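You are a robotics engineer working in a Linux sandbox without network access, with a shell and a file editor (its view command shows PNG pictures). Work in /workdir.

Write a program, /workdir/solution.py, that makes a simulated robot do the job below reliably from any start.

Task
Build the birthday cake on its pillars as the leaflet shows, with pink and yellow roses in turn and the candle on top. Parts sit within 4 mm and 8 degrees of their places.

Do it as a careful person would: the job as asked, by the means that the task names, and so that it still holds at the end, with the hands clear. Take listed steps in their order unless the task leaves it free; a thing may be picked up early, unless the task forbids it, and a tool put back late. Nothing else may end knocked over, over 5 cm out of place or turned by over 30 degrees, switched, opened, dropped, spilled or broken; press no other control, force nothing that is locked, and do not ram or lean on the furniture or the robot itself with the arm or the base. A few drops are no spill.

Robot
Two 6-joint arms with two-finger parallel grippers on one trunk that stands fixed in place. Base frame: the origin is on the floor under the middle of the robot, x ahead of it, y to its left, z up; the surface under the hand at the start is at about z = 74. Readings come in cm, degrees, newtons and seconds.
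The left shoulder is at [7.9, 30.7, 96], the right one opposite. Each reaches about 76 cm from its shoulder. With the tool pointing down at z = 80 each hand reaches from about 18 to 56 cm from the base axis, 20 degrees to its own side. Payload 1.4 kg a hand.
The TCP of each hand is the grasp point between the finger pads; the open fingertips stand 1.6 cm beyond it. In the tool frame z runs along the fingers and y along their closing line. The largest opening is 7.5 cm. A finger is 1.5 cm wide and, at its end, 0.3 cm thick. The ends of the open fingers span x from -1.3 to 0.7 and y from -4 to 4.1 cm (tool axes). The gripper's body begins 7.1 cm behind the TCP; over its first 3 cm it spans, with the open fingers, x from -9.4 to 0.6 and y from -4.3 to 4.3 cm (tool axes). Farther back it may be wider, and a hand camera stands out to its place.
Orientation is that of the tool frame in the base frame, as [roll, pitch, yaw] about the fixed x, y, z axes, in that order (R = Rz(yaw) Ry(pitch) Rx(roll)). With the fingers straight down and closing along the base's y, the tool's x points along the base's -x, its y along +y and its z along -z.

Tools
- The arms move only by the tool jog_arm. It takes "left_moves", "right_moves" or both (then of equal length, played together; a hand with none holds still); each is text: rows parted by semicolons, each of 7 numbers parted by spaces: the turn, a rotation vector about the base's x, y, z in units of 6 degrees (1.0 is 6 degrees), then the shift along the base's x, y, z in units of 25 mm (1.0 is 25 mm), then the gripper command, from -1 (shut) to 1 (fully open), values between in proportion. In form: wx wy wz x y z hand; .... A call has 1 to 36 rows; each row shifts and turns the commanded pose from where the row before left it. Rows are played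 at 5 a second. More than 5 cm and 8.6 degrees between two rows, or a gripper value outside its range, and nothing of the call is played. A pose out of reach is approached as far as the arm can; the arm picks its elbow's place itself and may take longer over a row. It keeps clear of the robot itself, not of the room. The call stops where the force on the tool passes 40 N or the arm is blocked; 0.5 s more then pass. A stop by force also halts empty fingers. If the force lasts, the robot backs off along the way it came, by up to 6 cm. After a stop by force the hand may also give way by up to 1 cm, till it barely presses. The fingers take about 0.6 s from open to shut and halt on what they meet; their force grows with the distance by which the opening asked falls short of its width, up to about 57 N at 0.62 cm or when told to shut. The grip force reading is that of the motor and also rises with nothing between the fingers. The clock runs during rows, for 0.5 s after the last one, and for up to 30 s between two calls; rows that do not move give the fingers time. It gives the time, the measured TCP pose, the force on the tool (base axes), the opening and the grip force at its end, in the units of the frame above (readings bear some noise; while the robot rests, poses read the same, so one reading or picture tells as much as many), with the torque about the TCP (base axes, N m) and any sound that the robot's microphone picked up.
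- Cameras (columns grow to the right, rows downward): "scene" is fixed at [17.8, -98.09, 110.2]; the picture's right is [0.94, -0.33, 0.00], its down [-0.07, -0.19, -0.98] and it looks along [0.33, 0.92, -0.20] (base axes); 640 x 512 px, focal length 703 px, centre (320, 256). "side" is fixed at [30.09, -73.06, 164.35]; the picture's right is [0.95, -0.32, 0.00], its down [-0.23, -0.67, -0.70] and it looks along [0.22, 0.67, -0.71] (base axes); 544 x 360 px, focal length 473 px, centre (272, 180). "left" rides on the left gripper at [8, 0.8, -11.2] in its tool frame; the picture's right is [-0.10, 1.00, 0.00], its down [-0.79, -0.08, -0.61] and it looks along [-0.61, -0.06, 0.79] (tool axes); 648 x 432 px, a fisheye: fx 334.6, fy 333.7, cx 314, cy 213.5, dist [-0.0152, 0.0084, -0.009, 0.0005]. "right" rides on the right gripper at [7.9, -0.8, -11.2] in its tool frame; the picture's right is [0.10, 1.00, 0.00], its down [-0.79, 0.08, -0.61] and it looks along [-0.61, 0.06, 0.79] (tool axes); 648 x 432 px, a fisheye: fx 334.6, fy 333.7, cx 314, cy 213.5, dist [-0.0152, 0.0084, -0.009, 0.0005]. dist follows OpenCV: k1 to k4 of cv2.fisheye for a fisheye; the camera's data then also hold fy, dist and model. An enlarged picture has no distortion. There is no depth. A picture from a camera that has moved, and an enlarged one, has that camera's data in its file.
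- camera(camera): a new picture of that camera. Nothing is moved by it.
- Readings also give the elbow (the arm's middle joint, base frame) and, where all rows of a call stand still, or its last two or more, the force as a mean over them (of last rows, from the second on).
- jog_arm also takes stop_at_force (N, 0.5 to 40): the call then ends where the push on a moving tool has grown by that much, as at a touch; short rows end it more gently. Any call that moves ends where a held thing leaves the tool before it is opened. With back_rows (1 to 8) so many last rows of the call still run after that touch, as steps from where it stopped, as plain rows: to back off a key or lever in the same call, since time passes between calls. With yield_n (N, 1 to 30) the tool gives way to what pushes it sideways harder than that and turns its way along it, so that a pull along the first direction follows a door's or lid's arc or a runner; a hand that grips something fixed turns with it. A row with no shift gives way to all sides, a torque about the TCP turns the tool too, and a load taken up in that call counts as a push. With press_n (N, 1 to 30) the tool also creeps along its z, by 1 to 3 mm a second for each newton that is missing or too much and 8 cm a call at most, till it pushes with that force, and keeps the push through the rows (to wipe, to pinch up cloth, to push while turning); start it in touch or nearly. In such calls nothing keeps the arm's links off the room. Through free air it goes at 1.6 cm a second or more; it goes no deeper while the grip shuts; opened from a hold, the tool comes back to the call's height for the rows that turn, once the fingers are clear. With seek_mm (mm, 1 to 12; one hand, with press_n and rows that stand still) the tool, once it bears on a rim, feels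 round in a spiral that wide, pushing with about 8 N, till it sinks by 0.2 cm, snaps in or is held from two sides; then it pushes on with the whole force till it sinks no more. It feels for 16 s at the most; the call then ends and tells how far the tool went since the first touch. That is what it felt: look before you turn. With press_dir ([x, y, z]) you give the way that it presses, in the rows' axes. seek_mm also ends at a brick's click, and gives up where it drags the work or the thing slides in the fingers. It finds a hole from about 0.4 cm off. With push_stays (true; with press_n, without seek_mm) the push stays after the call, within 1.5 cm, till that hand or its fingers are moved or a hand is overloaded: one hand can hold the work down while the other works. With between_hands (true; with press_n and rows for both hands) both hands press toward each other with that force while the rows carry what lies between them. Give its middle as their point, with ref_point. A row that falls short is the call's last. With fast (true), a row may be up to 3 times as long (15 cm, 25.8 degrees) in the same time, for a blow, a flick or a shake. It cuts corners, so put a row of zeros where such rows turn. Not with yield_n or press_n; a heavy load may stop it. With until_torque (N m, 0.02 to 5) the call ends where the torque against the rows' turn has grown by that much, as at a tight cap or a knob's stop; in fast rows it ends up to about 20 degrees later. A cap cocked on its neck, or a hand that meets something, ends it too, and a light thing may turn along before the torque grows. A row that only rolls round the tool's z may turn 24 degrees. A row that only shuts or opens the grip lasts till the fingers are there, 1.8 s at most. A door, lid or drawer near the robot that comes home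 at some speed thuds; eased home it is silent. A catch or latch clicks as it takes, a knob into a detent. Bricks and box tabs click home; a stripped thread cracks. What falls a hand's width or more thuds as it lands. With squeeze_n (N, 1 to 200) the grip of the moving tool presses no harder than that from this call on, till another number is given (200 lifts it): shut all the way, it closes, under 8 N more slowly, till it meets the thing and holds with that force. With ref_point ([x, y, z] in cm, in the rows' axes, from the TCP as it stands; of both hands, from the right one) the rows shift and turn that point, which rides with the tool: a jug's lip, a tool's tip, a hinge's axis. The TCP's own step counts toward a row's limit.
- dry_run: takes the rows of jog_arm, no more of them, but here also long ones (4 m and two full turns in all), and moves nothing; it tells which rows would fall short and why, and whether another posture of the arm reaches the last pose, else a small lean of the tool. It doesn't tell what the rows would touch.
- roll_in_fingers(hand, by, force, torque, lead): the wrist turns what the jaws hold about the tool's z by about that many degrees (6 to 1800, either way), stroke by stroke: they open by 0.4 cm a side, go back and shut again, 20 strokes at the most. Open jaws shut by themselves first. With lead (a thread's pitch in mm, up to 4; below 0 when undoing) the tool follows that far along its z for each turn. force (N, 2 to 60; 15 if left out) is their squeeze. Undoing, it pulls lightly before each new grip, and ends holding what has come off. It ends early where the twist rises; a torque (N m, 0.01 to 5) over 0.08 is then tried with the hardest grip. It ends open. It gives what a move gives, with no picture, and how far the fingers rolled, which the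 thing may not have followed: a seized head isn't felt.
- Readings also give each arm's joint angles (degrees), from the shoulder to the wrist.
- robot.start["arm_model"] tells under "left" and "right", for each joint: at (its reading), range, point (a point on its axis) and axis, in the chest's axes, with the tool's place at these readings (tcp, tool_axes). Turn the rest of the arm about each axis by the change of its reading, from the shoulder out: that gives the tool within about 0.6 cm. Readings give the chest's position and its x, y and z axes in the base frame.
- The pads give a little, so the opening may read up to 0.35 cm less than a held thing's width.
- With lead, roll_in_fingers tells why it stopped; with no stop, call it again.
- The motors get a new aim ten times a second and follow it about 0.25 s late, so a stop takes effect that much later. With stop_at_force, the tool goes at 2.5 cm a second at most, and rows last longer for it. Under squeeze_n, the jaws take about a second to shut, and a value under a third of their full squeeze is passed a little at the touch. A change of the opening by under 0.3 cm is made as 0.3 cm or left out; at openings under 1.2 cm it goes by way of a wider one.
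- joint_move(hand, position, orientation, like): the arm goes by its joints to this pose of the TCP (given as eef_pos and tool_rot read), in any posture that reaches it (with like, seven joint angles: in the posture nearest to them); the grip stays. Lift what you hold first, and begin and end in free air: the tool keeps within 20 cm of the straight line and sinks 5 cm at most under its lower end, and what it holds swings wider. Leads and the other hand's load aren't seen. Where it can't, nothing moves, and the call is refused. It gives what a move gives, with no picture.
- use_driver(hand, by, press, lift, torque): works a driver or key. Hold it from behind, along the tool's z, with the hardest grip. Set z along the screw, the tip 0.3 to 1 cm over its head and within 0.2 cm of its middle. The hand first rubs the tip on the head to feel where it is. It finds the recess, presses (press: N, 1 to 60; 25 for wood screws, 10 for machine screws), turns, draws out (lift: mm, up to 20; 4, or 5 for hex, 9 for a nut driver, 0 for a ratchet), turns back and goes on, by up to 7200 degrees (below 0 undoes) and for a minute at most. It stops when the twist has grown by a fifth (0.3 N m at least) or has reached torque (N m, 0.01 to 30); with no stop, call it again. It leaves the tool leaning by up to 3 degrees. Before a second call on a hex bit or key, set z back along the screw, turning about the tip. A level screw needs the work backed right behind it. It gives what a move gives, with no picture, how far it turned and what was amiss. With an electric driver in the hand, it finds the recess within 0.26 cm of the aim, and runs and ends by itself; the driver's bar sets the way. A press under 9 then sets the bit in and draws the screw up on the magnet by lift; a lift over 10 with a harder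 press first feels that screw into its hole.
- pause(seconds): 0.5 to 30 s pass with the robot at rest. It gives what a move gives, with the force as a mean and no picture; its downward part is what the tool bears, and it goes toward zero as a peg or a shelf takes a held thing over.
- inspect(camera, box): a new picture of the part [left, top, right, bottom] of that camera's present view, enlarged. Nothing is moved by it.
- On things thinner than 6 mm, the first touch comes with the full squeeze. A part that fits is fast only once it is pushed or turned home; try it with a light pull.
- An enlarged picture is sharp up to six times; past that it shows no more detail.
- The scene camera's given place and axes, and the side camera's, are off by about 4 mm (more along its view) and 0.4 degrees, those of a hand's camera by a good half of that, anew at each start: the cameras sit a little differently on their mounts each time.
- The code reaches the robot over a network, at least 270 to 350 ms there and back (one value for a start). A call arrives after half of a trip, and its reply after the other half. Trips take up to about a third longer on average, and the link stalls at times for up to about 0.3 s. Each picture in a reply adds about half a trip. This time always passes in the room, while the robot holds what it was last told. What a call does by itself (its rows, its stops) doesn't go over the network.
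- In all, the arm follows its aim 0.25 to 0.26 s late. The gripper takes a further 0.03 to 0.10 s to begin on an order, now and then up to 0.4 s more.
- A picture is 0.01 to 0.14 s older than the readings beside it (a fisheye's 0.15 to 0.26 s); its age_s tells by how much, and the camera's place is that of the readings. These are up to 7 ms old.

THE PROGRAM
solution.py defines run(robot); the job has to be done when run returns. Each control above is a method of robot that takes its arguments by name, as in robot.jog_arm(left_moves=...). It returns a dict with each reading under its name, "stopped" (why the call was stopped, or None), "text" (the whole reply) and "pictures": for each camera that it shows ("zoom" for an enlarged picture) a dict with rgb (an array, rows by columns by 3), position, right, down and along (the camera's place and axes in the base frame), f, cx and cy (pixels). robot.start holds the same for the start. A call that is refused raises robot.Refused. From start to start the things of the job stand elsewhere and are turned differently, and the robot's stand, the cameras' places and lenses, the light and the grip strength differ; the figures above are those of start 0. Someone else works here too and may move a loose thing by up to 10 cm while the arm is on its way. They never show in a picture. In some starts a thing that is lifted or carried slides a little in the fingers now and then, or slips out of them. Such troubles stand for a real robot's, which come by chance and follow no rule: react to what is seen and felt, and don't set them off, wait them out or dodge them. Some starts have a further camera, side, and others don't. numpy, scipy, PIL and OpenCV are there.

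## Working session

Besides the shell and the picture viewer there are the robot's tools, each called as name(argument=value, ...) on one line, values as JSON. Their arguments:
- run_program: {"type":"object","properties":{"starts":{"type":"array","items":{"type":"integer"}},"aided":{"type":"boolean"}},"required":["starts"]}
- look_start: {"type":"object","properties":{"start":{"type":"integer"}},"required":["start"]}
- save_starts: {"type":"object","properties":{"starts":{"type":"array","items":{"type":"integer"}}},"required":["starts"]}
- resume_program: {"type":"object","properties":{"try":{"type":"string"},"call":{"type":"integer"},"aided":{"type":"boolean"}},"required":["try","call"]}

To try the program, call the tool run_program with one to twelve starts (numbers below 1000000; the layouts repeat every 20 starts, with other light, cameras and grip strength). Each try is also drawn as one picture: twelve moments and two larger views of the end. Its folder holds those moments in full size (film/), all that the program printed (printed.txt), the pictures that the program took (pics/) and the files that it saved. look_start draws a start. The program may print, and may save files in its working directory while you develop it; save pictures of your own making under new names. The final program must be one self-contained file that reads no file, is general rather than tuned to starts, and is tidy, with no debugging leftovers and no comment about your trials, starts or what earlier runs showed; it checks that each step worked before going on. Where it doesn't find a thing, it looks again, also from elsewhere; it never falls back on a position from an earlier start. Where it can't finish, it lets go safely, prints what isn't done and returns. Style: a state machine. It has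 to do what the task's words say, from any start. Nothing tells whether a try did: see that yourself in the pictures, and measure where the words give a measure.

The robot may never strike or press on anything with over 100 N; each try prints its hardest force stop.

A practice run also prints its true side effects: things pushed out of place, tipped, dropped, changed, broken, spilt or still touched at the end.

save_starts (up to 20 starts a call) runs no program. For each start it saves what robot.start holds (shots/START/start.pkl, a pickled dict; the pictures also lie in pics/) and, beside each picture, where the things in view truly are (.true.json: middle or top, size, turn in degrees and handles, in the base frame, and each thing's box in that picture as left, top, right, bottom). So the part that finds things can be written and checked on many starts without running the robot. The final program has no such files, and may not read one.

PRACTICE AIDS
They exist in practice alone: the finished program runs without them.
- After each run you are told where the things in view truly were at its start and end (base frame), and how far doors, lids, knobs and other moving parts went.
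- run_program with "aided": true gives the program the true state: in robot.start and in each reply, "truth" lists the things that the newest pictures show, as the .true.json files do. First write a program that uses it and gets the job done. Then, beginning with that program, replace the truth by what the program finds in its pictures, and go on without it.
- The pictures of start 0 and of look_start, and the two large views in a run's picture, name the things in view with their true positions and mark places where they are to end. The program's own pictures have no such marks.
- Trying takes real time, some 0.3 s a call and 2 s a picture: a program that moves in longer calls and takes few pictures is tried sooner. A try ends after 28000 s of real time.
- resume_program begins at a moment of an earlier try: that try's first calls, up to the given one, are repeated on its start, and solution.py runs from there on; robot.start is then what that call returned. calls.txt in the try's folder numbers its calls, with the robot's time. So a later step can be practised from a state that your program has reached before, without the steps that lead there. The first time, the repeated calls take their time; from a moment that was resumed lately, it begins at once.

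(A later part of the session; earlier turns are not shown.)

```bash
cd /workdir && ls && wc -l src/* && cat src/10_geometry.py
```

```text
__pycache__
pics
runs
shots
solution.py
src
start0
tools
  281 src/10_geometry.py
  291 src/20_vision.py
  158 src/30_arms.py
  428 src/40_task.py
   73 src/90_dev.py
 1231 total
"""Builds the birthday cake in the leaflet's order: pillars, pink roses, yellow roses, plate, top tier, candle.

The arms' readings are too rough for the pegs, so each grasp and each insertion is steered by sight:
solid models of the kit are fitted to the outlines in the pictures, which tells where the hands, the
held part and its seat truly are. Lengths are in cm; poses are 4 x 4 matrices in the base frame.
"""
import itertools
from collections import namedtuple

import cv2
import numpy as np
from scipy.spatial import ConvexHull
from scipy.spatial.transform import Rotation

UP = np.array([0.0, 0.0, 1.0])
norm = np.linalg.norm


# ---------------------------------------------------------------- poses

def unit(v):
    return v / np.maximum(norm(v, axis=-1, keepdims=True), 1e-9)


def turn(vector):
    return Rotation.from_rotvec(vector).as_matrix()


def turn_vector(matrix):
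    return Rotation.from_matrix(matrix).as_rotvec()


def yawed(degrees):
    return turn(np.radians(degrees) * UP)


def heading(vector):
    return np.degrees(np.arctan2(vector[1], vector[0]))


def wrapped(angle, period=360.0):
    return (angle + period / 2) % period - period / 2


def pose(position=(0, 0, 0), axes=None):
    T = np.eye(4)
    T[:3, 3] = position
    if axes is not None:
        T[:3, :3] = axes
    return T


def inverse(T):
    return pose(-T[:3, 3] @ T[:3, :3], T[:3, :3].T)


def carried(T, points):
    return np.asarray(points, float) @ T[:3, :3].T + T[:3, 3]


def shifted(T, by):
    return pose(T[:3, 3] + by, T[:3, :3])


def swing(a, b):
    """The smallest turn that takes direction a to direction b."""
    axis = np.cross(a, b)
    return turn(unit(axis) * np.arctan2(norm(axis), a @ b))


def lean(T):
    """Degrees between a pose's z axis and the vertical."""
    return np.degrees(np.arccos(np.clip(T[2, 2], -1, 1)))


class Frame:
    """A pose, which may ride on another frame."""

    def __init__(self, local=None, parent=None):
        self.local = pose() if local is None else local
        self.parent = parent

    @property
    def T(self):
        return self.local if self.parent is None else self.parent.T @ self.local

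    @T.setter
    def T(self, T):
        self.local = T if self.parent is None else inverse(self.parent.T) @ T

    @property
    def position(self):
        return self.T[:3, 3]

    def attach(self, parent):
        T = self.T
        self.parent = parent
        self.T = T

    def rides_on(self, frame):
        return self is frame or (self.parent is not None and self.parent.rides_on(frame))


# ---------------------------------------------------------------- solid models

# Each colour as log brightness, log(red / green) and log(green / blue). Only the steps from one colour
# to the next are looked for, which a camera's exposure and colour cast leave alone.
COLOURS = {
    "white": (0.0, 0.0, 0.0), "cream": (-0.1, 0.035, 0.1), "wood": (-0.5, 0.15, 0.25),
    "blue": (-0.5, -0.18, -0.17), "wax": (-0.55, -0.34, -0.29), "pink": (-0.3, 0.26, -0.1),
    "rose": (-0.45, 0.48, -0.17), "yellow": (-0.45, 0.14, 0.75), "silver": (-0.3, 0.0, 0.0),
    "hole": (-1.15, 0.18, 0.38), "pink hole": (-1.15, 0.36, -0.12), "shade": (-0.55, 0.0, 0.0),
    "black": (-1.3, 0.0, 0.0),
}
COLOUR_NAMES = list(COLOURS)
COLOUR_TABLE = np.array(list(COLOURS.values()))


class Solid:
    """A convex piece of one colour. slack is how far its real outline may stray; None keeps it out of fits."""

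    def __init__(self, points, colour, slack=0.01):
        points = np.asarray(points, float)
        hull = ConvexHull(points)
        self.colour, self.slack = COLOUR_NAMES.index(colour), slack
        self.points = points[hull.vertices]
        self.centre = (points.min(0) + points.max(0)) / 2
        self.radius = norm(points - self.centre, axis=1).max()
        self.planes = np.unique(hull.equations.round(6), axis=0)
        ends, faces = [], []
        for face, neighbours in enumerate(hull.neighbors):
            for corner, other in enumerate(neighbours):
                pair = hull.equations[[face, other]]
                if face < other and np.abs(pair[0] - pair[1]).max() > 1e-5:
                    a, b = points[np.delete(hull.simplices[face], corner)]
                    cuts = np.linspace(a, b, int(norm(b - a) / 1.5) + 2)
                    ends += list(zip(cuts, cuts[1:]))
                    faces += [pair] * (len(cuts) - 1)
        self.edges, self.edge_faces = np.array(ends), np.array(faces)

    def outline(self, eye):
        """The edges that bound the piece as seen from eye."""
        facing = self.edge_faces @ np.append(eye, 1) > 0
        return self.edges[facing[:, 0] != facing[:, 1]]

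    def hit(self, eye, rays):
        """How far each ray from eye runs before it enters the piece; infinite where it misses."""
        rate = rays @ self.planes[:, :3].T
        reach = -(self.planes @ np.append(eye, 1)) / np.where(np.abs(rate) < 1e-9, 1e-9, rate)
        enter = np.where(rate < -1e-9, reach, -np.inf).max(1)
        leave = np.where(rate < -1e-9, np.inf, reach).min(1)
        return np.where((enter < leave) & (enter > 0), enter, np.inf)

    def distance(self, points):
        """A lower bound of each point's distance from the piece; negative inside."""
        return (points @ self.planes[:, :3].T + self.planes[:, 3]).max(-1)


def block(x, y, z, colour, slack=0.01):
    return Solid(list(itertools.product(x, y, z)), colour, slack)


def lathe(profile, colour, slack=0.01, at=(0, 0)):
    """A convex solid of revolution from (radius, height) pairs."""
    sides = 24 + 4 * int(max(r for r, _ in profile))
    angles = np.arange(sides) * 2 * np.pi / sides
    return Solid([(at[0] + r * np.cos(a), at[1] + r * np.sin(a), z) for r, z in profile for a in angles], colour, slack)


def hole(radius, z, at=(0, 0), colour="hole"):
    return lathe([(radius, z), (radius, z + 0.004)], colour, 0.005, at)


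def on_ring(radius, degrees):
    return [radius * yawed(a)[:2, 0] for a in degrees]


class Body(Frame):
    def __init__(self, name, solids, local=None, parent=None):
        super().__init__(local, parent)
        self.name, self.solids = name, solids


# The board's frame lies in the middle of its top, with x across it toward the pillar racks.
ROSE_SLOTS = [(-10, side * y, 2.0) for side in (1, -1) for y in (16, 22.5, 29)]
PILLAR_SLOTS = [(10, side * y, 3.0) for side in (1, -1) for y in (23, 29)]
CANDLE_SLOT = (0, -29, 2.0)
PLATE_STAND = (0, 22, 1.2)
BOARD_THICKNESS = 0.8

# The cake's frame lies in the middle of its top; each part's frame lies at its foot.
CAKE_HEIGHT = 7.2
PILLAR_HOLES = on_ring(3.394, range(45, 360, 90))
ROSE_HOLES = on_ring(6.3, range(30, 360, 60))


def board_solids():
    solids = [block((-14, 14), (-33, 33), (-BOARD_THICKNESS - 0.1, -0.03), "blue", 0.04),
              block((-1.3, 1.3), (-30.3, -27.7), (0, 2), "wood", 0.02),
              lathe([(2, 0), (2, PLATE_STAND[2])], "wood", 0.02, PLATE_STAND)]
    for side in (1, -1):
        solids.append(block((-11.3, -8.7), (side * 14.7, side * 30.3), (0, 2), "wood", 0.02))
        solids.append(block((8.7, 11.3), (side * 21.7, side * 30.3), (0, 3), "wood", 0.02))
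    solids += [hole(0.38, slot[2], slot) for slot in ROSE_SLOTS + [CANDLE_SLOT]]
    return solids + [hole(0.68, slot[2], slot) for slot in PILLAR_SLOTS]


def cake_solids():
    return ([lathe([(10, -7.2), (10, -6.2)], "silver", None), lathe([(8, -6.2), (8, 0)], "cream", 0.04),
             lathe([(8.3, -6.2), (8.5, -5.85), (8.3, -5.5)], "pink", None),
             lathe([(8.1, -0.5), (8.25, -0.27), (8.1, -0.05)], "pink", 0.08)]
            + [hole(0.65, 0, at) for at in PILLAR_HOLES] + [hole(0.35, 0, at) for at in ROSE_HOLES])


def pillar_solids():
    return [lathe([(0.4, 0), (0.6, 0.45), (0.6, 6.2)], "white"), lathe([(0.84, 6.2), (0.84, 6.5)], "white"),
            lathe([(0.79, 6.5), (0.79, 10.2)], "white", 0.025), lathe([(0.84, 10.2), (0.84, 10.5)], "white"),
            lathe([(0.3, 10.5), (0.3, 10.9), (0.15, 11.3)], "white")]


def rose_solids(colour):
    return [lathe([(0.12, 0), (0.3, 0.4), (0.3, 1.6)], "white"), lathe([(0.74, 1.6), (1.05, 2.0)], colour, 0.04),
            lathe([(1.13, 2.0), (1.13, 2.77)], colour, 0.05), lathe([(0.84, 2.77), (0.84, 3.0)], colour, 0.05),
            lathe([(0.5, 3.0), (0.5, 3.2)], colour, 0.05)]


def plate_solids():
    return ([lathe([(4.7, 0), (4.7, 0.4)], "white", 0.08), lathe([(0.6, 0.4), (0.6, 2.7), (0.35, 3.1)], "white")]
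            + [hole(0.39, 0.4, at, "shade") for at in PILLAR_HOLES])


def tier_solids():
    beads = [lathe([(0.26, 4.45), (0.26, 4.65), (0.12, 4.78)], "cream", None, at) for at in on_ring(2.6, range(0, 360, 10))]
    return [lathe([(2.8, 0), (2.8, 4.5)], "pink"), hole(0.35, 4.5, colour="pink hole")] + beads


def candle_solids():
    return [lathe([(0.12, 0), (0.3, 0.4), (0.3, 1.4)], "white"), lathe([(0.8, 1.4), (0.8, 2.0)], "white"),
            lathe([(0.6, 2.0), (0.6, 5.7), (0.2, 6.2)], "wax")]


# A finger in the tool frame, from its tip back: z, least x, inner y and outer y (both from the pad).
FINGER = [(1.5, -0.8, 0.0, 0.24), (-1.0, -2.7, 0.05, 0.75), (-5.0, -6.2, 0.3, 2.35), (-6.1, -9.4, 0.4, 2.35)]
FINGER_BACK = 0.65
FINGERTIP = np.array([0.6, 0.0, 1.5])
FULL_OPENING = 7.5


def gripper_blocks(opening):
    """The fingers, the gripper's body, the wrist and the camera on its stalk, each by its 2 x 2 x 2 corners."""
    blocks = [[[[(x, side * (opening / 2 + y), z) for y in (inner, outer)] for x in (front, FINGER_BACK)]
               for z, front, inner, outer in pair] for side in (1, -1) for pair in zip(FINGER, FINGER[1:])]
    half = max(4.3, opening / 2 + 2.35)
    for spans in (((-9.4, 0.6), (-half, half), (-6.3, -7.1)), ((-9.4, 0.6), (-4.3, 4.3), (-7.1, -10.1)),
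                  ((-8, -1), (-3.5, 3.5), (-10.1, -22)), ((-1, 10.5), (-2.2, 2.2), (-11.3, -13.5))):
        blocks.append(list(itertools.product(*spans)))
    return [np.reshape(corners, (2, 2, 2, 3)) for corners in blocks]


def gripper_solids(opening):
    return [Solid(corners.reshape(8, 3), "black", None) for corners in gripper_blocks(opening)]


def gripper_points(opening):
    """Points all over the gripper's surface, closest together on the fingers."""
    points = []
    for corners in gripper_blocks(opening):
        spacing = 0.45 if corners[..., 2].max() > -2 else 1.2
        shares = [np.linspace(0, 1, int(norm(np.diff(corners, axis=k), axis=-1).max() / spacing) + 2) for k in range(3)]
        grid = np.einsum("ia,jb,kc,abcd->ijkd", *(np.c_[1 - s, s] for s in shares), corners)
        skin = np.ones(grid.shape[:3], bool)
        skin[1:-1, 1:-1, 1:-1] = False
        points.append(grid[skin])
    return np.vstack(points)


def finger_face_solids(opening):
    """The fingers' narrow sides, which face the hand's camera."""
    return [Solid([(x, side * (opening / 2 + y), z) for z, _, inner, outer in pair for y in (inner, outer)
                   for x in (FINGER_BACK - 0.01, FINGER_BACK)], "black")
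            for side in (1, -1) for pair in zip(FINGER, FINGER[1:])]
```

```bash
cd /workdir && cat src/20_vision.py
```

```text
# ---------------------------------------------------------------- pictures

class View:
    """A picture, with the frame of the camera that took it."""

    def __init__(self, picture, camera):
        self.picture, self.camera = picture, camera
        self.rgb = np.asarray(picture["rgb"], np.float32)
        self.size = np.array(self.rgb.shape[1::-1])
        self.f = picture["f"]
        self.smooth = cv2.GaussianBlur(self.rgb, (0, 0), 0.8)
        self.layers = {}

    def project(self, points):
        x, y, z = np.moveaxis(carried(inverse(self.camera.T), points), -1, 0)
        p = self.picture
        if p.get("model") == "fisheye":
            r = np.hypot(x, y) + 1e-9
            angle = np.arctan2(r, z)
            inner = np.minimum(angle, 1.2)
            scale = angle * (1 + sum(k * inner ** (2 * i + 2) for i, k in enumerate(p["dist"]))) / r
        else:
            scale = 1 / np.maximum(z, 0.05)
        return np.stack([p["cx"] - 0.5 + self.f * x * scale, p["cy"] - 0.5 + p.get("fy", self.f) * y * scale], -1)

    def slope(self, points):
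        """How the pixel of each point moves with the point (N x 2 x 3)."""
        return np.stack([self.project(points + step) - self.project(points - step) for step in np.eye(3) * 0.01], -1) / 0.02

    def shows(self, pixels, margin=5):
        inside = np.all((pixels > margin) & (pixels < self.size - 1 - margin), -1)
        if self.picture.get("model") == "fisheye":
            inside &= norm(pixels - (self.picture["cx"], self.picture["cy"]), axis=-1) < 0.99 * self.f
        return inside

    def colours(self, pixels, blur):
        """The picture, blurred, at these pixels (N x M x 2), in the terms of COLOURS."""
        if blur not in self.layers:
            r, g, b = cv2.split(np.log(cv2.GaussianBlur(self.rgb, (0, 0), blur) + 8))
            self.layers[blur] = cv2.merge([(r + g + b) / 3, r - g, g - b])
        return sampled(self.layers[blur], pixels)


def sampled(image, pixels):
    return cv2.remap(image, pixels.astype(np.float32), None, cv2.INTER_LINEAR, borderMode=cv2.BORDER_REPLICATE)


def first_hits(eye, targets, bodies):
    """For the rays from eye through the targets: the distance, body index and colour of what each meets first."""
    rays = unit(targets - eye)
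    depth, owner, colour = np.full(len(rays), np.inf), np.full(len(rays), -1), np.full(len(rays), -1)
    for index, body in enumerate(bodies):
        back = inverse(body.T)
        origin, local = carried(back, eye), rays @ back[:3, :3].T
        for solid in body.solids:
            to_centre = solid.centre - origin
            near = np.flatnonzero((local @ to_centre) ** 2 > to_centre @ to_centre - solid.radius ** 2)
            if len(near):
                reach = solid.hit(origin, local[near])
                nearer = reach < depth[near]
                near = near[nearer]
                depth[near], owner[near], colour[near] = reach[nearer], index, solid.colour
    return depth, owner, colour


class Outline:
    """Points along the visible outlines of some bodies in a view, with the colour step to expect at each."""

    SPACING = 5.0

    def __init__(self, view, bodies, world, whole=False):
        """With whole, the points outside the picture are kept too."""
        self.view, self.bodies = view, bodies
        eye = view.camera.position
        edges, tags = [np.zeros((0, 2, 3))], [np.zeros((0, 6))]
        for index, body in enumerate(bodies):
            T = body.T
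            origin = carried(inverse(T), eye)
            for solid in body.solids:
                if solid.slack is not None:
                    edges.append(carried(T, solid.outline(origin)))
                    tags.append(np.tile([index, solid.colour, solid.slack, *carried(T, solid.points.mean(0))],
                                        (len(edges[-1]), 1)))
        edges, tags = np.concatenate(edges), np.concatenate(tags)
        ends = view.project(edges)
        lengths = norm(ends[:, 1] - ends[:, 0], axis=1) * view.shows(ends, -1000 if whole else -100).all(1)
        total = np.cumsum(lengths)
        marks = np.arange(self.SPACING / 2, lengths.sum() - 1e-6, self.SPACING)
        on = np.searchsorted(total, marks)
        edges, tags = edges[on], tags[on]
        along = edges[:, 0] - edges[:, 1]
        points = edges[:, 1] + along * ((total[on] - marks) / lengths[on])[:, None]
        outward = unit(np.cross(along, points - eye))
        outward *= np.sign(np.sum(outward * (points - tags[:, 3:]), 1))[:, None]
        pixels, slope = view.project(points), view.slope(points)
        normals = unit(np.einsum("nij,nj->ni", slope, along))[:, ::-1] * (1, -1)
        gain = np.einsum("ni,nij,nj->n", normals, slope, outward)
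        normals *= np.sign(gain)[:, None]
        gain = np.maximum(np.abs(gain), 1e-3)

        everything = bodies + [body for body in world if body not in bodies]
        aside = outward * (2.0 / gain)[:, None]
        _, inner_owner, inner = first_hits(eye, points - aside, everything)
        depth, outer_owner, outer = first_hits(eye, points + aside, everything)
        owner = tags[:, 0].astype(int)
        open_sight = first_hits(eye, points + 0.02 * outward, everything)[0] > norm(points - eye, axis=1) - 0.3
        keep = ((view.shows(pixels) | whole) & open_sight & (inner_owner == owner) & (inner == tags[:, 1])
                & (outer != inner) & ((outer_owner == owner) | (depth > norm(points - eye, axis=1) - 1.5))
                & (outer != COLOUR_NAMES.index("silver")) & (outer != COLOUR_NAMES.index("black")))
        self.points, self.pixels, self.normals, self.slope = points, pixels, normals, slope
        self.owner, self.slack, self.inner, self.outer = owner, tags[:, 2] * gain, inner, outer
        self.select(keep)

    def select(self, which):
        for name in ("points", "pixels", "normals", "slope", "owner", "slack", "inner", "outer"):
            setattr(self, name, getattr(self, name)[which])
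        # Past the kit lies the wooden table, or else something pale: the leaflet or a wall.
        self.steps = [COLOUR_TABLE[self.inner] - COLOUR_TABLE[np.where(self.outer < 0, COLOUR_NAMES.index(name), self.outer)]
                      for name in ("wood", "white")]
        self.telling = np.all([step.any(1) for step in self.steps], 0)

    def thin(self, most):
        self.select(slice(None, None, len(self) // most + 1))

    def __len__(self):
        return len(self.points)

    def match(self, seen):
        """How well the colour steps seen (N x M x 3) agree with those expected, from 0 to 1."""
        best = 0
        for step in self.steps:
            # Shading upsets brightness, so it counts only where it makes the edge.
            dark = (self.inner >= COLOUR_NAMES.index("hole"))[:, None]
            weights = np.where(dark, (1, 0.1, 0.1), (0.01, 1, 1))
            size = np.sum(weights * step ** 2, 1)[:, None]
            miss = np.einsum("nmc,nc->nm", (seen - step[:, None].astype(np.float32)) ** 2, weights.astype(np.float32))
            best = np.maximum(best, (size - miss) / (size + 0.002))
        return best

    def agreement(self, pixels, scale):
        """match() with the points moved to other pixels (N x M x 2), judged over about scale pixels."""
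        across = scale * self.normals[:, None]
        seen = self.view.colours(pixels - across, scale / 2) - self.view.colours(pixels + across, scale / 2)
        return np.where(self.view.shows(pixels, 0), self.match(seen), 0.15)

    def edges(self, reach):
        """Candidate edges along each point's normal: their offsets in pixels and their merits (both N x M)."""
        offsets = np.arange(-reach - 1, reach + 1.1, 0.5)
        line = self.pixels[:, None] + offsets[:, None] * self.normals[:, None]
        tangent = self.normals[:, None, ::-1] * (1, -1)
        profile = np.mean([sampled(self.view.smooth, line + k * tangent) for k in (-1.5, 0, 1.5)], 0)
        change = profile[:, 2:] - profile[:, :-2]
        sharp = norm(change - 0.5 * change.mean(2, keepdims=True), axis=2)
        before, here, after = sharp[:, :-2], np.ascontiguousarray(sharp[:, 1:-1]), sharp[:, 2:]
        peak = (here >= before) & (here > after)
        fitting = self.agreement(line[:, 2:-2], 3.0)
        # White before something pale has no colour step, but a clear edge there still tells a little.
        fitting = np.maximum(fitting, 0.15 * (self.inner == COLOUR_NAMES.index("white"))[:, None] * (here > 2.5))
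        merit = peak * fitting * here / (cv2.dilate(here, np.ones((1, 11), np.uint8)) + 0.7)
        return offsets[2:-2] + peak * 0.25 * (after - before) / np.maximum(2 * here - before - after, 1e-6), merit

    def motion(self, free):
        """How each point's pixel moves with the free frame's parameters (N x 2 x K)."""
        sense = np.array([body.rides_on(free.frame) for body in self.bodies], float)[self.owner]
        sense -= self.view.camera.rides_on(free.frame)
        arms = self.points - carried(free.frame.T, free.pivot)
        twists = free.twists()
        moves = np.cross(twists[None, :, :3], arms[:, None]) + twists[None, :, 3:]
        return np.einsum("n,nij,nkj->nik", sense, self.slope, moves)


class Free:
    """Lets a fit move a frame: by about so many cm and degrees, along and about some axes through a pivot."""

    def __init__(self, frame, cm, degrees, pivot=(0, 0, 0), axes=None):
        self.frame, self.pivot = frame, pivot
        axes = np.eye(3) if axes is None else axes
        spread = np.r_[np.radians(degrees) * np.ones(3), cm * np.ones(3)]
        self.basis = (np.kron(np.eye(2), axes.T) * spread[:, None])[spread > 0]
        self.spent = np.zeros(len(self.basis))
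        self.covariance = np.eye(len(self.basis))

    def twists(self):
        return self.basis

    def move(self, amounts):
        twist, T = amounts @ self.basis, self.frame.T
        pivot, R = carried(T, self.pivot), turn(twist[:3])
        self.frame.T = pose(pivot - R @ pivot + twist[3:], R) @ T
        self.spent += amounts

    def doubt(self, point=(0, 0, 0)):
        """The standard deviation (cm) that the fit leaves in this point of the frame, in its worst direction."""
        arm = self.frame.T[:3, :3] @ (np.asarray(point) - self.pivot)
        moves = np.cross(self.basis[:, :3], arm) + self.basis[:, 3:]
        return np.sqrt(np.linalg.eigvalsh(moves.T @ self.covariance @ moves)[-1])


def search(views, bodies, world, free):
    """Moves one frame to where the outlines agree best with the views: trial poses, from coarse to fine."""
    dice = np.random.default_rng(0)
    spread = np.eye(len(free.spent))
    for _ in range(2):
        outlines = [o for o in (Outline(view, bodies, world) for view in views) if len(o)]
        motions = [o.motion(free) for o in outlines]
        across = [np.einsum("ni,nik->nk", o.normals, m) for o, m in zip(outlines, motions)]
        count = sum(np.count_nonzero(np.abs(a).sum(1)) for a in across)
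        if count < 8:
            return
        stiffness = sum(a.T @ a for a in across) / count
        best = np.zeros(len(free.spent))
        for _ in range(4):
            scale = 3.0 * 2 ** np.clip(np.round(np.log2(np.sqrt(np.trace(stiffness @ spread)) / 5 + 1e-9)), 0, 3)
            trials = np.vstack([best, dice.multivariate_normal(best, spread, 300)])
            scores = sum(o.agreement(o.pixels[:, None] + np.swapaxes(m @ trials.T, 1, 2), scale).sum(0)
                         for o, m in zip(outlines, motions)) / count
            leaders = trials[np.argsort(0.003 * np.sum((trials + free.spent) ** 2, 1) - scores)[:20]]
            spread = 0.25 * spread + 0.75 * np.atleast_2d(np.cov(leaders.T))
            best = leaders[0]
        free.move(best)


def refine(views, bodies, world, frees):
    """Fits the free frames together to the edges in the views, to a fraction of a pixel."""
    cuts = np.cumsum([0] + [len(free.spent) for free in frees])
    for widths in ((5, 4, 3, 2), (2.5, 2, 1.5, 1.2), (1.2, 1, 1)):
        outlines = [o for o in (Outline(view, bodies, world) for view in views) if len(o)]
        if not outlines:
            return
        J = np.vstack([np.hstack([np.einsum("ni,nik->nk", o.normals, o.motion(free)) for free in frees]) for o in outlines])
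        offsets, merit = (np.vstack(part) for part in zip(*(o.edges(10) for o in outlines)))
        slack = np.concatenate([o.slack for o in outlines])
        spent = np.concatenate([free.spent for free in frees])
        step, rows = np.zeros(len(spent)), np.arange(len(J))
        for width in widths:
            likely = merit * np.exp(-0.5 * (offsets - (J @ step)[:, None]) ** 2 / (width ** 2 + 2 * slack[:, None] ** 2))
            chosen = likely.argmax(1)
            weights = 0.3 * likely[rows, chosen] / (0.25 * width ** 2 + slack ** 2)
            covariance = np.linalg.inv(J.T @ (J * weights[:, None]) + np.eye(len(spent)))
            step = covariance @ (J.T @ (weights * offsets[rows, chosen]) - spent)
        for free, a, b in zip(frees, cuts, cuts[1:]):
            free.move(step[a:b])
            free.covariance = covariance[a:b, a:b]


def support(views, bodies, world):
    """The share of the bodies' outlines that the views bear out, and the number of points that it rests on."""
    found = []
    for outline in (Outline(view, bodies, world) for view in views):
        if len(outline):
            offsets, merit = outline.edges(8)
            near = np.abs(offsets) < 1.2 + 1.5 * outline.slack[:, None]
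            found += list(np.any((merit > 0.2) & near, 1)[outline.telling])
    return (np.mean(found) if found else 0.0), len(found)


def sweep(views, body, world, poses, shifts, count=4):
    """Tries the body in each pose, moved by each shift; returns the likeliest few that differ, best first."""
    before, trials = body.T, []
    grain = np.sort(norm(shifts - shifts[0], axis=1))[min(1, len(shifts) - 1)]
    others = [other for other in world if not other.rides_on(body)]
    for T in poses:
        body.T = T
        scores = np.zeros(len(shifts))
        for outline in (Outline(view, [body], [], whole=len(shifts) > 1) for view in views):
            if len(outline):
                view = outline.view
                outline.thin(100)
                eye = view.camera.position
                scale = 3.0 * 2 ** np.clip(np.round(np.log2(grain * view.f / norm(T[:3, 3] - eye) / 5 + 1e-9)), 0, 3)
                score = outline.agreement(view.project(outline.points[:, None] + shifts), scale).mean(0)
                if others:
                    middles = outline.points.mean(0) + shifts
                    score[first_hits(eye, middles, others)[0] < norm(middles - eye, axis=1) - 1] = 0.15
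                scores += score
        trials += [(scores[i], shifted(T, shifts[i])) for i in np.argsort(-scores)[:10 * count]]
    body.T = before
    best = []
    for _, T in sorted(trials, key=lambda trial: -trial[0]):
        if all(norm(T[:3, 3] - B[:3, 3]) > 2.5 * grain or norm(T[:3, :3] - B[:3, :3]) > 0.6 for B in best):
            best.append(T)
            if len(best) == count:
                break
    return best


def grid(half_x, half_y, step):
    xs, ys = (np.arange(-(half // step), half // step + 1) * step for half in (half_x, half_y))
    return np.array(list(itertools.product(xs, ys, [0.0])))
```

```bash
cd /workdir && cat src/30_arms.py
```

```text
# ---------------------------------------------------------------- cameras and arms

def camera_pose(picture):
    axes = np.array([picture["right"], picture["down"], picture["along"]]).T
    return pose(picture["position"], Rotation.from_matrix(axes).as_matrix())


class Camera(Frame):
    def __init__(self, robot, name, hand=None):
        super().__init__(parent=hand)
        self.robot, self.name = robot, name
        self.T = camera_pose(robot.start["pictures"][name])
        self.first = View(robot.start["pictures"][name], self)

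    def wide(self):
        return View(self.robot.camera(camera=self.name)["pictures"][self.name], self)

    def close(self, point, radius):
        """An enlarged view of what lies within about radius of the point."""
        size = self.first.size
        half = np.clip(radius * self.first.f / norm(point - self.position), size[0] / 12, size[1] / 2 - 1)
        middle = np.clip(self.first.project(point), half / 2, size - half / 2)
        box = np.r_[np.maximum(middle - half, 0), np.minimum(middle + half, size)]
        return View(self.robot.inspect(camera=self.name, box=[int(v) for v in box])["pictures"]["zoom"], self)


def tool_axes(bearing, tilt):
    """The tool with level closing line, its fingers tilted out of the vertical toward the bearing."""
    return yawed(bearing) @ turn((0, -np.radians(tilt), 0)) @ np.diag([-1.0, 1.0, -1.0])


def tool_bearing(T):
    return heading(np.cross(T[:3, 1], UP))


class Arm:
    """One arm. hand is where its tool truly is: the reading, corrected by what the last look found."""

    JOINTS = [0, 1, 3, 4, 5, 6]

    def __init__(self, robot, name):
        self.robot, self.name = robot, name
        self.side = 1 if name == "left" else -1
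        self.hand = Body(name + " hand", [])
        self.shift_error, self.turn_error = np.zeros(3), np.eye(3)
        self.opening, self.width = FULL_OPENING, -1.0
        self.take_readings(robot.start)
        self.command = self.reading
        self.camera = Camera(robot, name, self.hand)
        model = robot.start["arm_model"][name]
        chest = pose(robot.start["chest position"], np.array(robot.start["chest axes"]).T)
        self.zero, self.limits, points, axes = (np.array(model[key], float)[self.JOINTS]
                                                for key in ("at", "range", "point", "axis"))
        self.joint_points, self.joint_axes = carried(chest, points), axes @ chest[:3, :3].T
        self.zero_tool = chest @ pose(model["tcp"], np.array(model["tool_axes"]).T)

    def take_readings(self, reply):
        def value(key):
            return np.array(reply[f"{self.name}_{key}"], float)

        self.reading = pose(value("eef_pos"), Rotation.from_euler("xyz", value("tool_rot"), degrees=True).as_matrix())
        self.force = value("contact_force")
        if abs(value("gripper_width") - self.width) > 0.05:
            self.hand.solids = gripper_solids(value("gripper_width"))
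        self.width = float(value("gripper_width"))
        self.hand.T = pose(self.reading[:3, 3] + self.shift_error, self.reading[:3, :3] @ self.turn_error)

    def learn_error(self):
        self.shift_error = self.hand.position - self.reading[:3, 3]
        self.turn_error = self.reading[:3, :3].T @ self.hand.T[:3, :3]

    def jog(self, command, pace=2.5, rest=1, **options):
        """Moves the commanded pose in a straight line, pace cm a row. Returns why it stopped short, or None."""
        shift = command[:3, 3] - self.command[:3, 3]
        spin = np.degrees(turn_vector(command[:3, :3] @ self.command[:3, :3].T))
        count = int(np.clip(np.ceil(max(norm(shift) / pace, norm(spin) / 5)), 1, 36 - rest))
        steps = [np.r_[spin / 6, shift / 2.5] / count] * count + [np.zeros(6)] * rest
        grip = 2 * self.opening / FULL_OPENING - 1
        rows = "; ".join(" ".join(f"{v:.5f}" for v in (*step, grip)) for step in steps)
        reply = self.robot.jog_arm(**{self.name + "_moves": rows}, **options)
        self.take_readings(reply)
        self.command = self.reading if reply["stopped"] else command
        return reply["stopped"]

    def go(self, goal, pace=2.5, **options):
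        """Sends the hand to a true pose."""
        return self.jog(pose(goal[:3, 3] - self.shift_error, goal[:3, :3] @ self.turn_error.T), pace, **options)

    def trim(self, goal, within=0.06):
        """Works off what the joints' friction leaves between the hand and the goal."""
        for _ in range(5):
            miss = goal[:3, 3] - self.hand.position
            if norm(miss * (1, 1, 0.6)) < within or norm(miss) > 0.8 or norm(self.lag()) > 0.7:
                return
            self.jog(shifted(self.command, 0.8 * miss))

    def lag(self):
        """How far the arm stays off its command, which is how hard it presses."""
        return self.reading[:3, 3] - self.command[:3, 3]

    def open(self, opening):
        self.opening = min(opening, FULL_OPENING)
        self.jog(self.command)

    def shut(self, squeeze):
        self.opening = 0.0
        self.jog(self.command, rest=3, squeeze_n=squeeze)

    def bearing_to(self, point):
        return heading(point - self.joint_points[0])

    def strain(self, goals):
        """For each tool pose, a cost that grows toward the joints' limits and is infinite out of reach."""
        angles = np.tile([20.0, 40, 75, 25, 90, 0], (len(goals), 1))
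        for _ in range(25):
            R, p, axes, points = np.eye(3)[None], np.zeros((len(goals), 3)), [], []
            for point, axis, angle in zip(self.joint_points, self.joint_axes, np.radians(angles - self.zero).T):
                points.append(R @ point + p)
                R = R @ turn(angle[:, None] * axis)
                axes.append(R @ axis)
                p = points[-1] - R @ point
            tcp = R @ self.zero_tool[:3, 3] + p
            miss = np.c_[goals[:, :3, 3] - self.shift_error - tcp, 20 * turn_vector(
                goals[:, :3, :3] @ np.swapaxes(R @ self.zero_tool[:3, :3] @ self.turn_error, 1, 2))]
            J = np.stack([np.c_[np.cross(a, tcp - q), 20 * a] for a, q in zip(axes, points)], 1)
            step = np.linalg.solve(J @ np.swapaxes(J, 1, 2) + np.eye(6), J @ miss[..., None])[..., 0]
            angles = np.clip(angles + np.clip(np.degrees(step), -20, 20), *self.limits.T)
        room = np.minimum(angles - self.limits[:, 0], self.limits[:, 1] - angles)
        cost = 3 * np.exp(-room / (5, 5, 15, 5, 5, 5)).sum(1)
        return np.where(norm(miss, axis=1) < 0.1, cost, np.inf)


def gaps(points, bodies):
    """For sets of points (K x N x 3), each set's distance from each body, up to 3 cm (K x bodies)."""
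    found = np.full((len(points), len(bodies)), 3.0)
    sets = np.repeat(np.arange(len(points)), points.shape[1])
    points = points.reshape(-1, 3)
    for column, body in zip(found.T, bodies):
        corners = carried(body.T, np.vstack([solid.points for solid in body.solids]))
        near = np.flatnonzero(np.all((points > corners.min(0) - 3) & (points < corners.max(0) + 3), 1))
        local = carried(inverse(body.T), points[near])
        for solid in body.solids:
            close = norm(local - solid.centre, axis=1) < solid.radius + 3
            if solid.radius > 0.5 and close.any():
                np.minimum.at(column, sets[near[close]], solid.distance(local[close]))
    return found


def placed_at(poses, points):
    return points @ np.swapaxes(poses[:, :3, :3], 1, 2) + poses[:, None, :3, 3]


def crowding(poses, points, bodies):
    """For each pose of some points, a cost that grows as they near the bodies, and steeply once they touch."""
    gap = gaps(placed_at(poses, points), bodies)
    return np.sum(np.exp(-np.maximum(gap, 0) / 0.4) + 0.1 * (3 - gap) / 3 + 10 * np.maximum(-gap, 0), 1)
```

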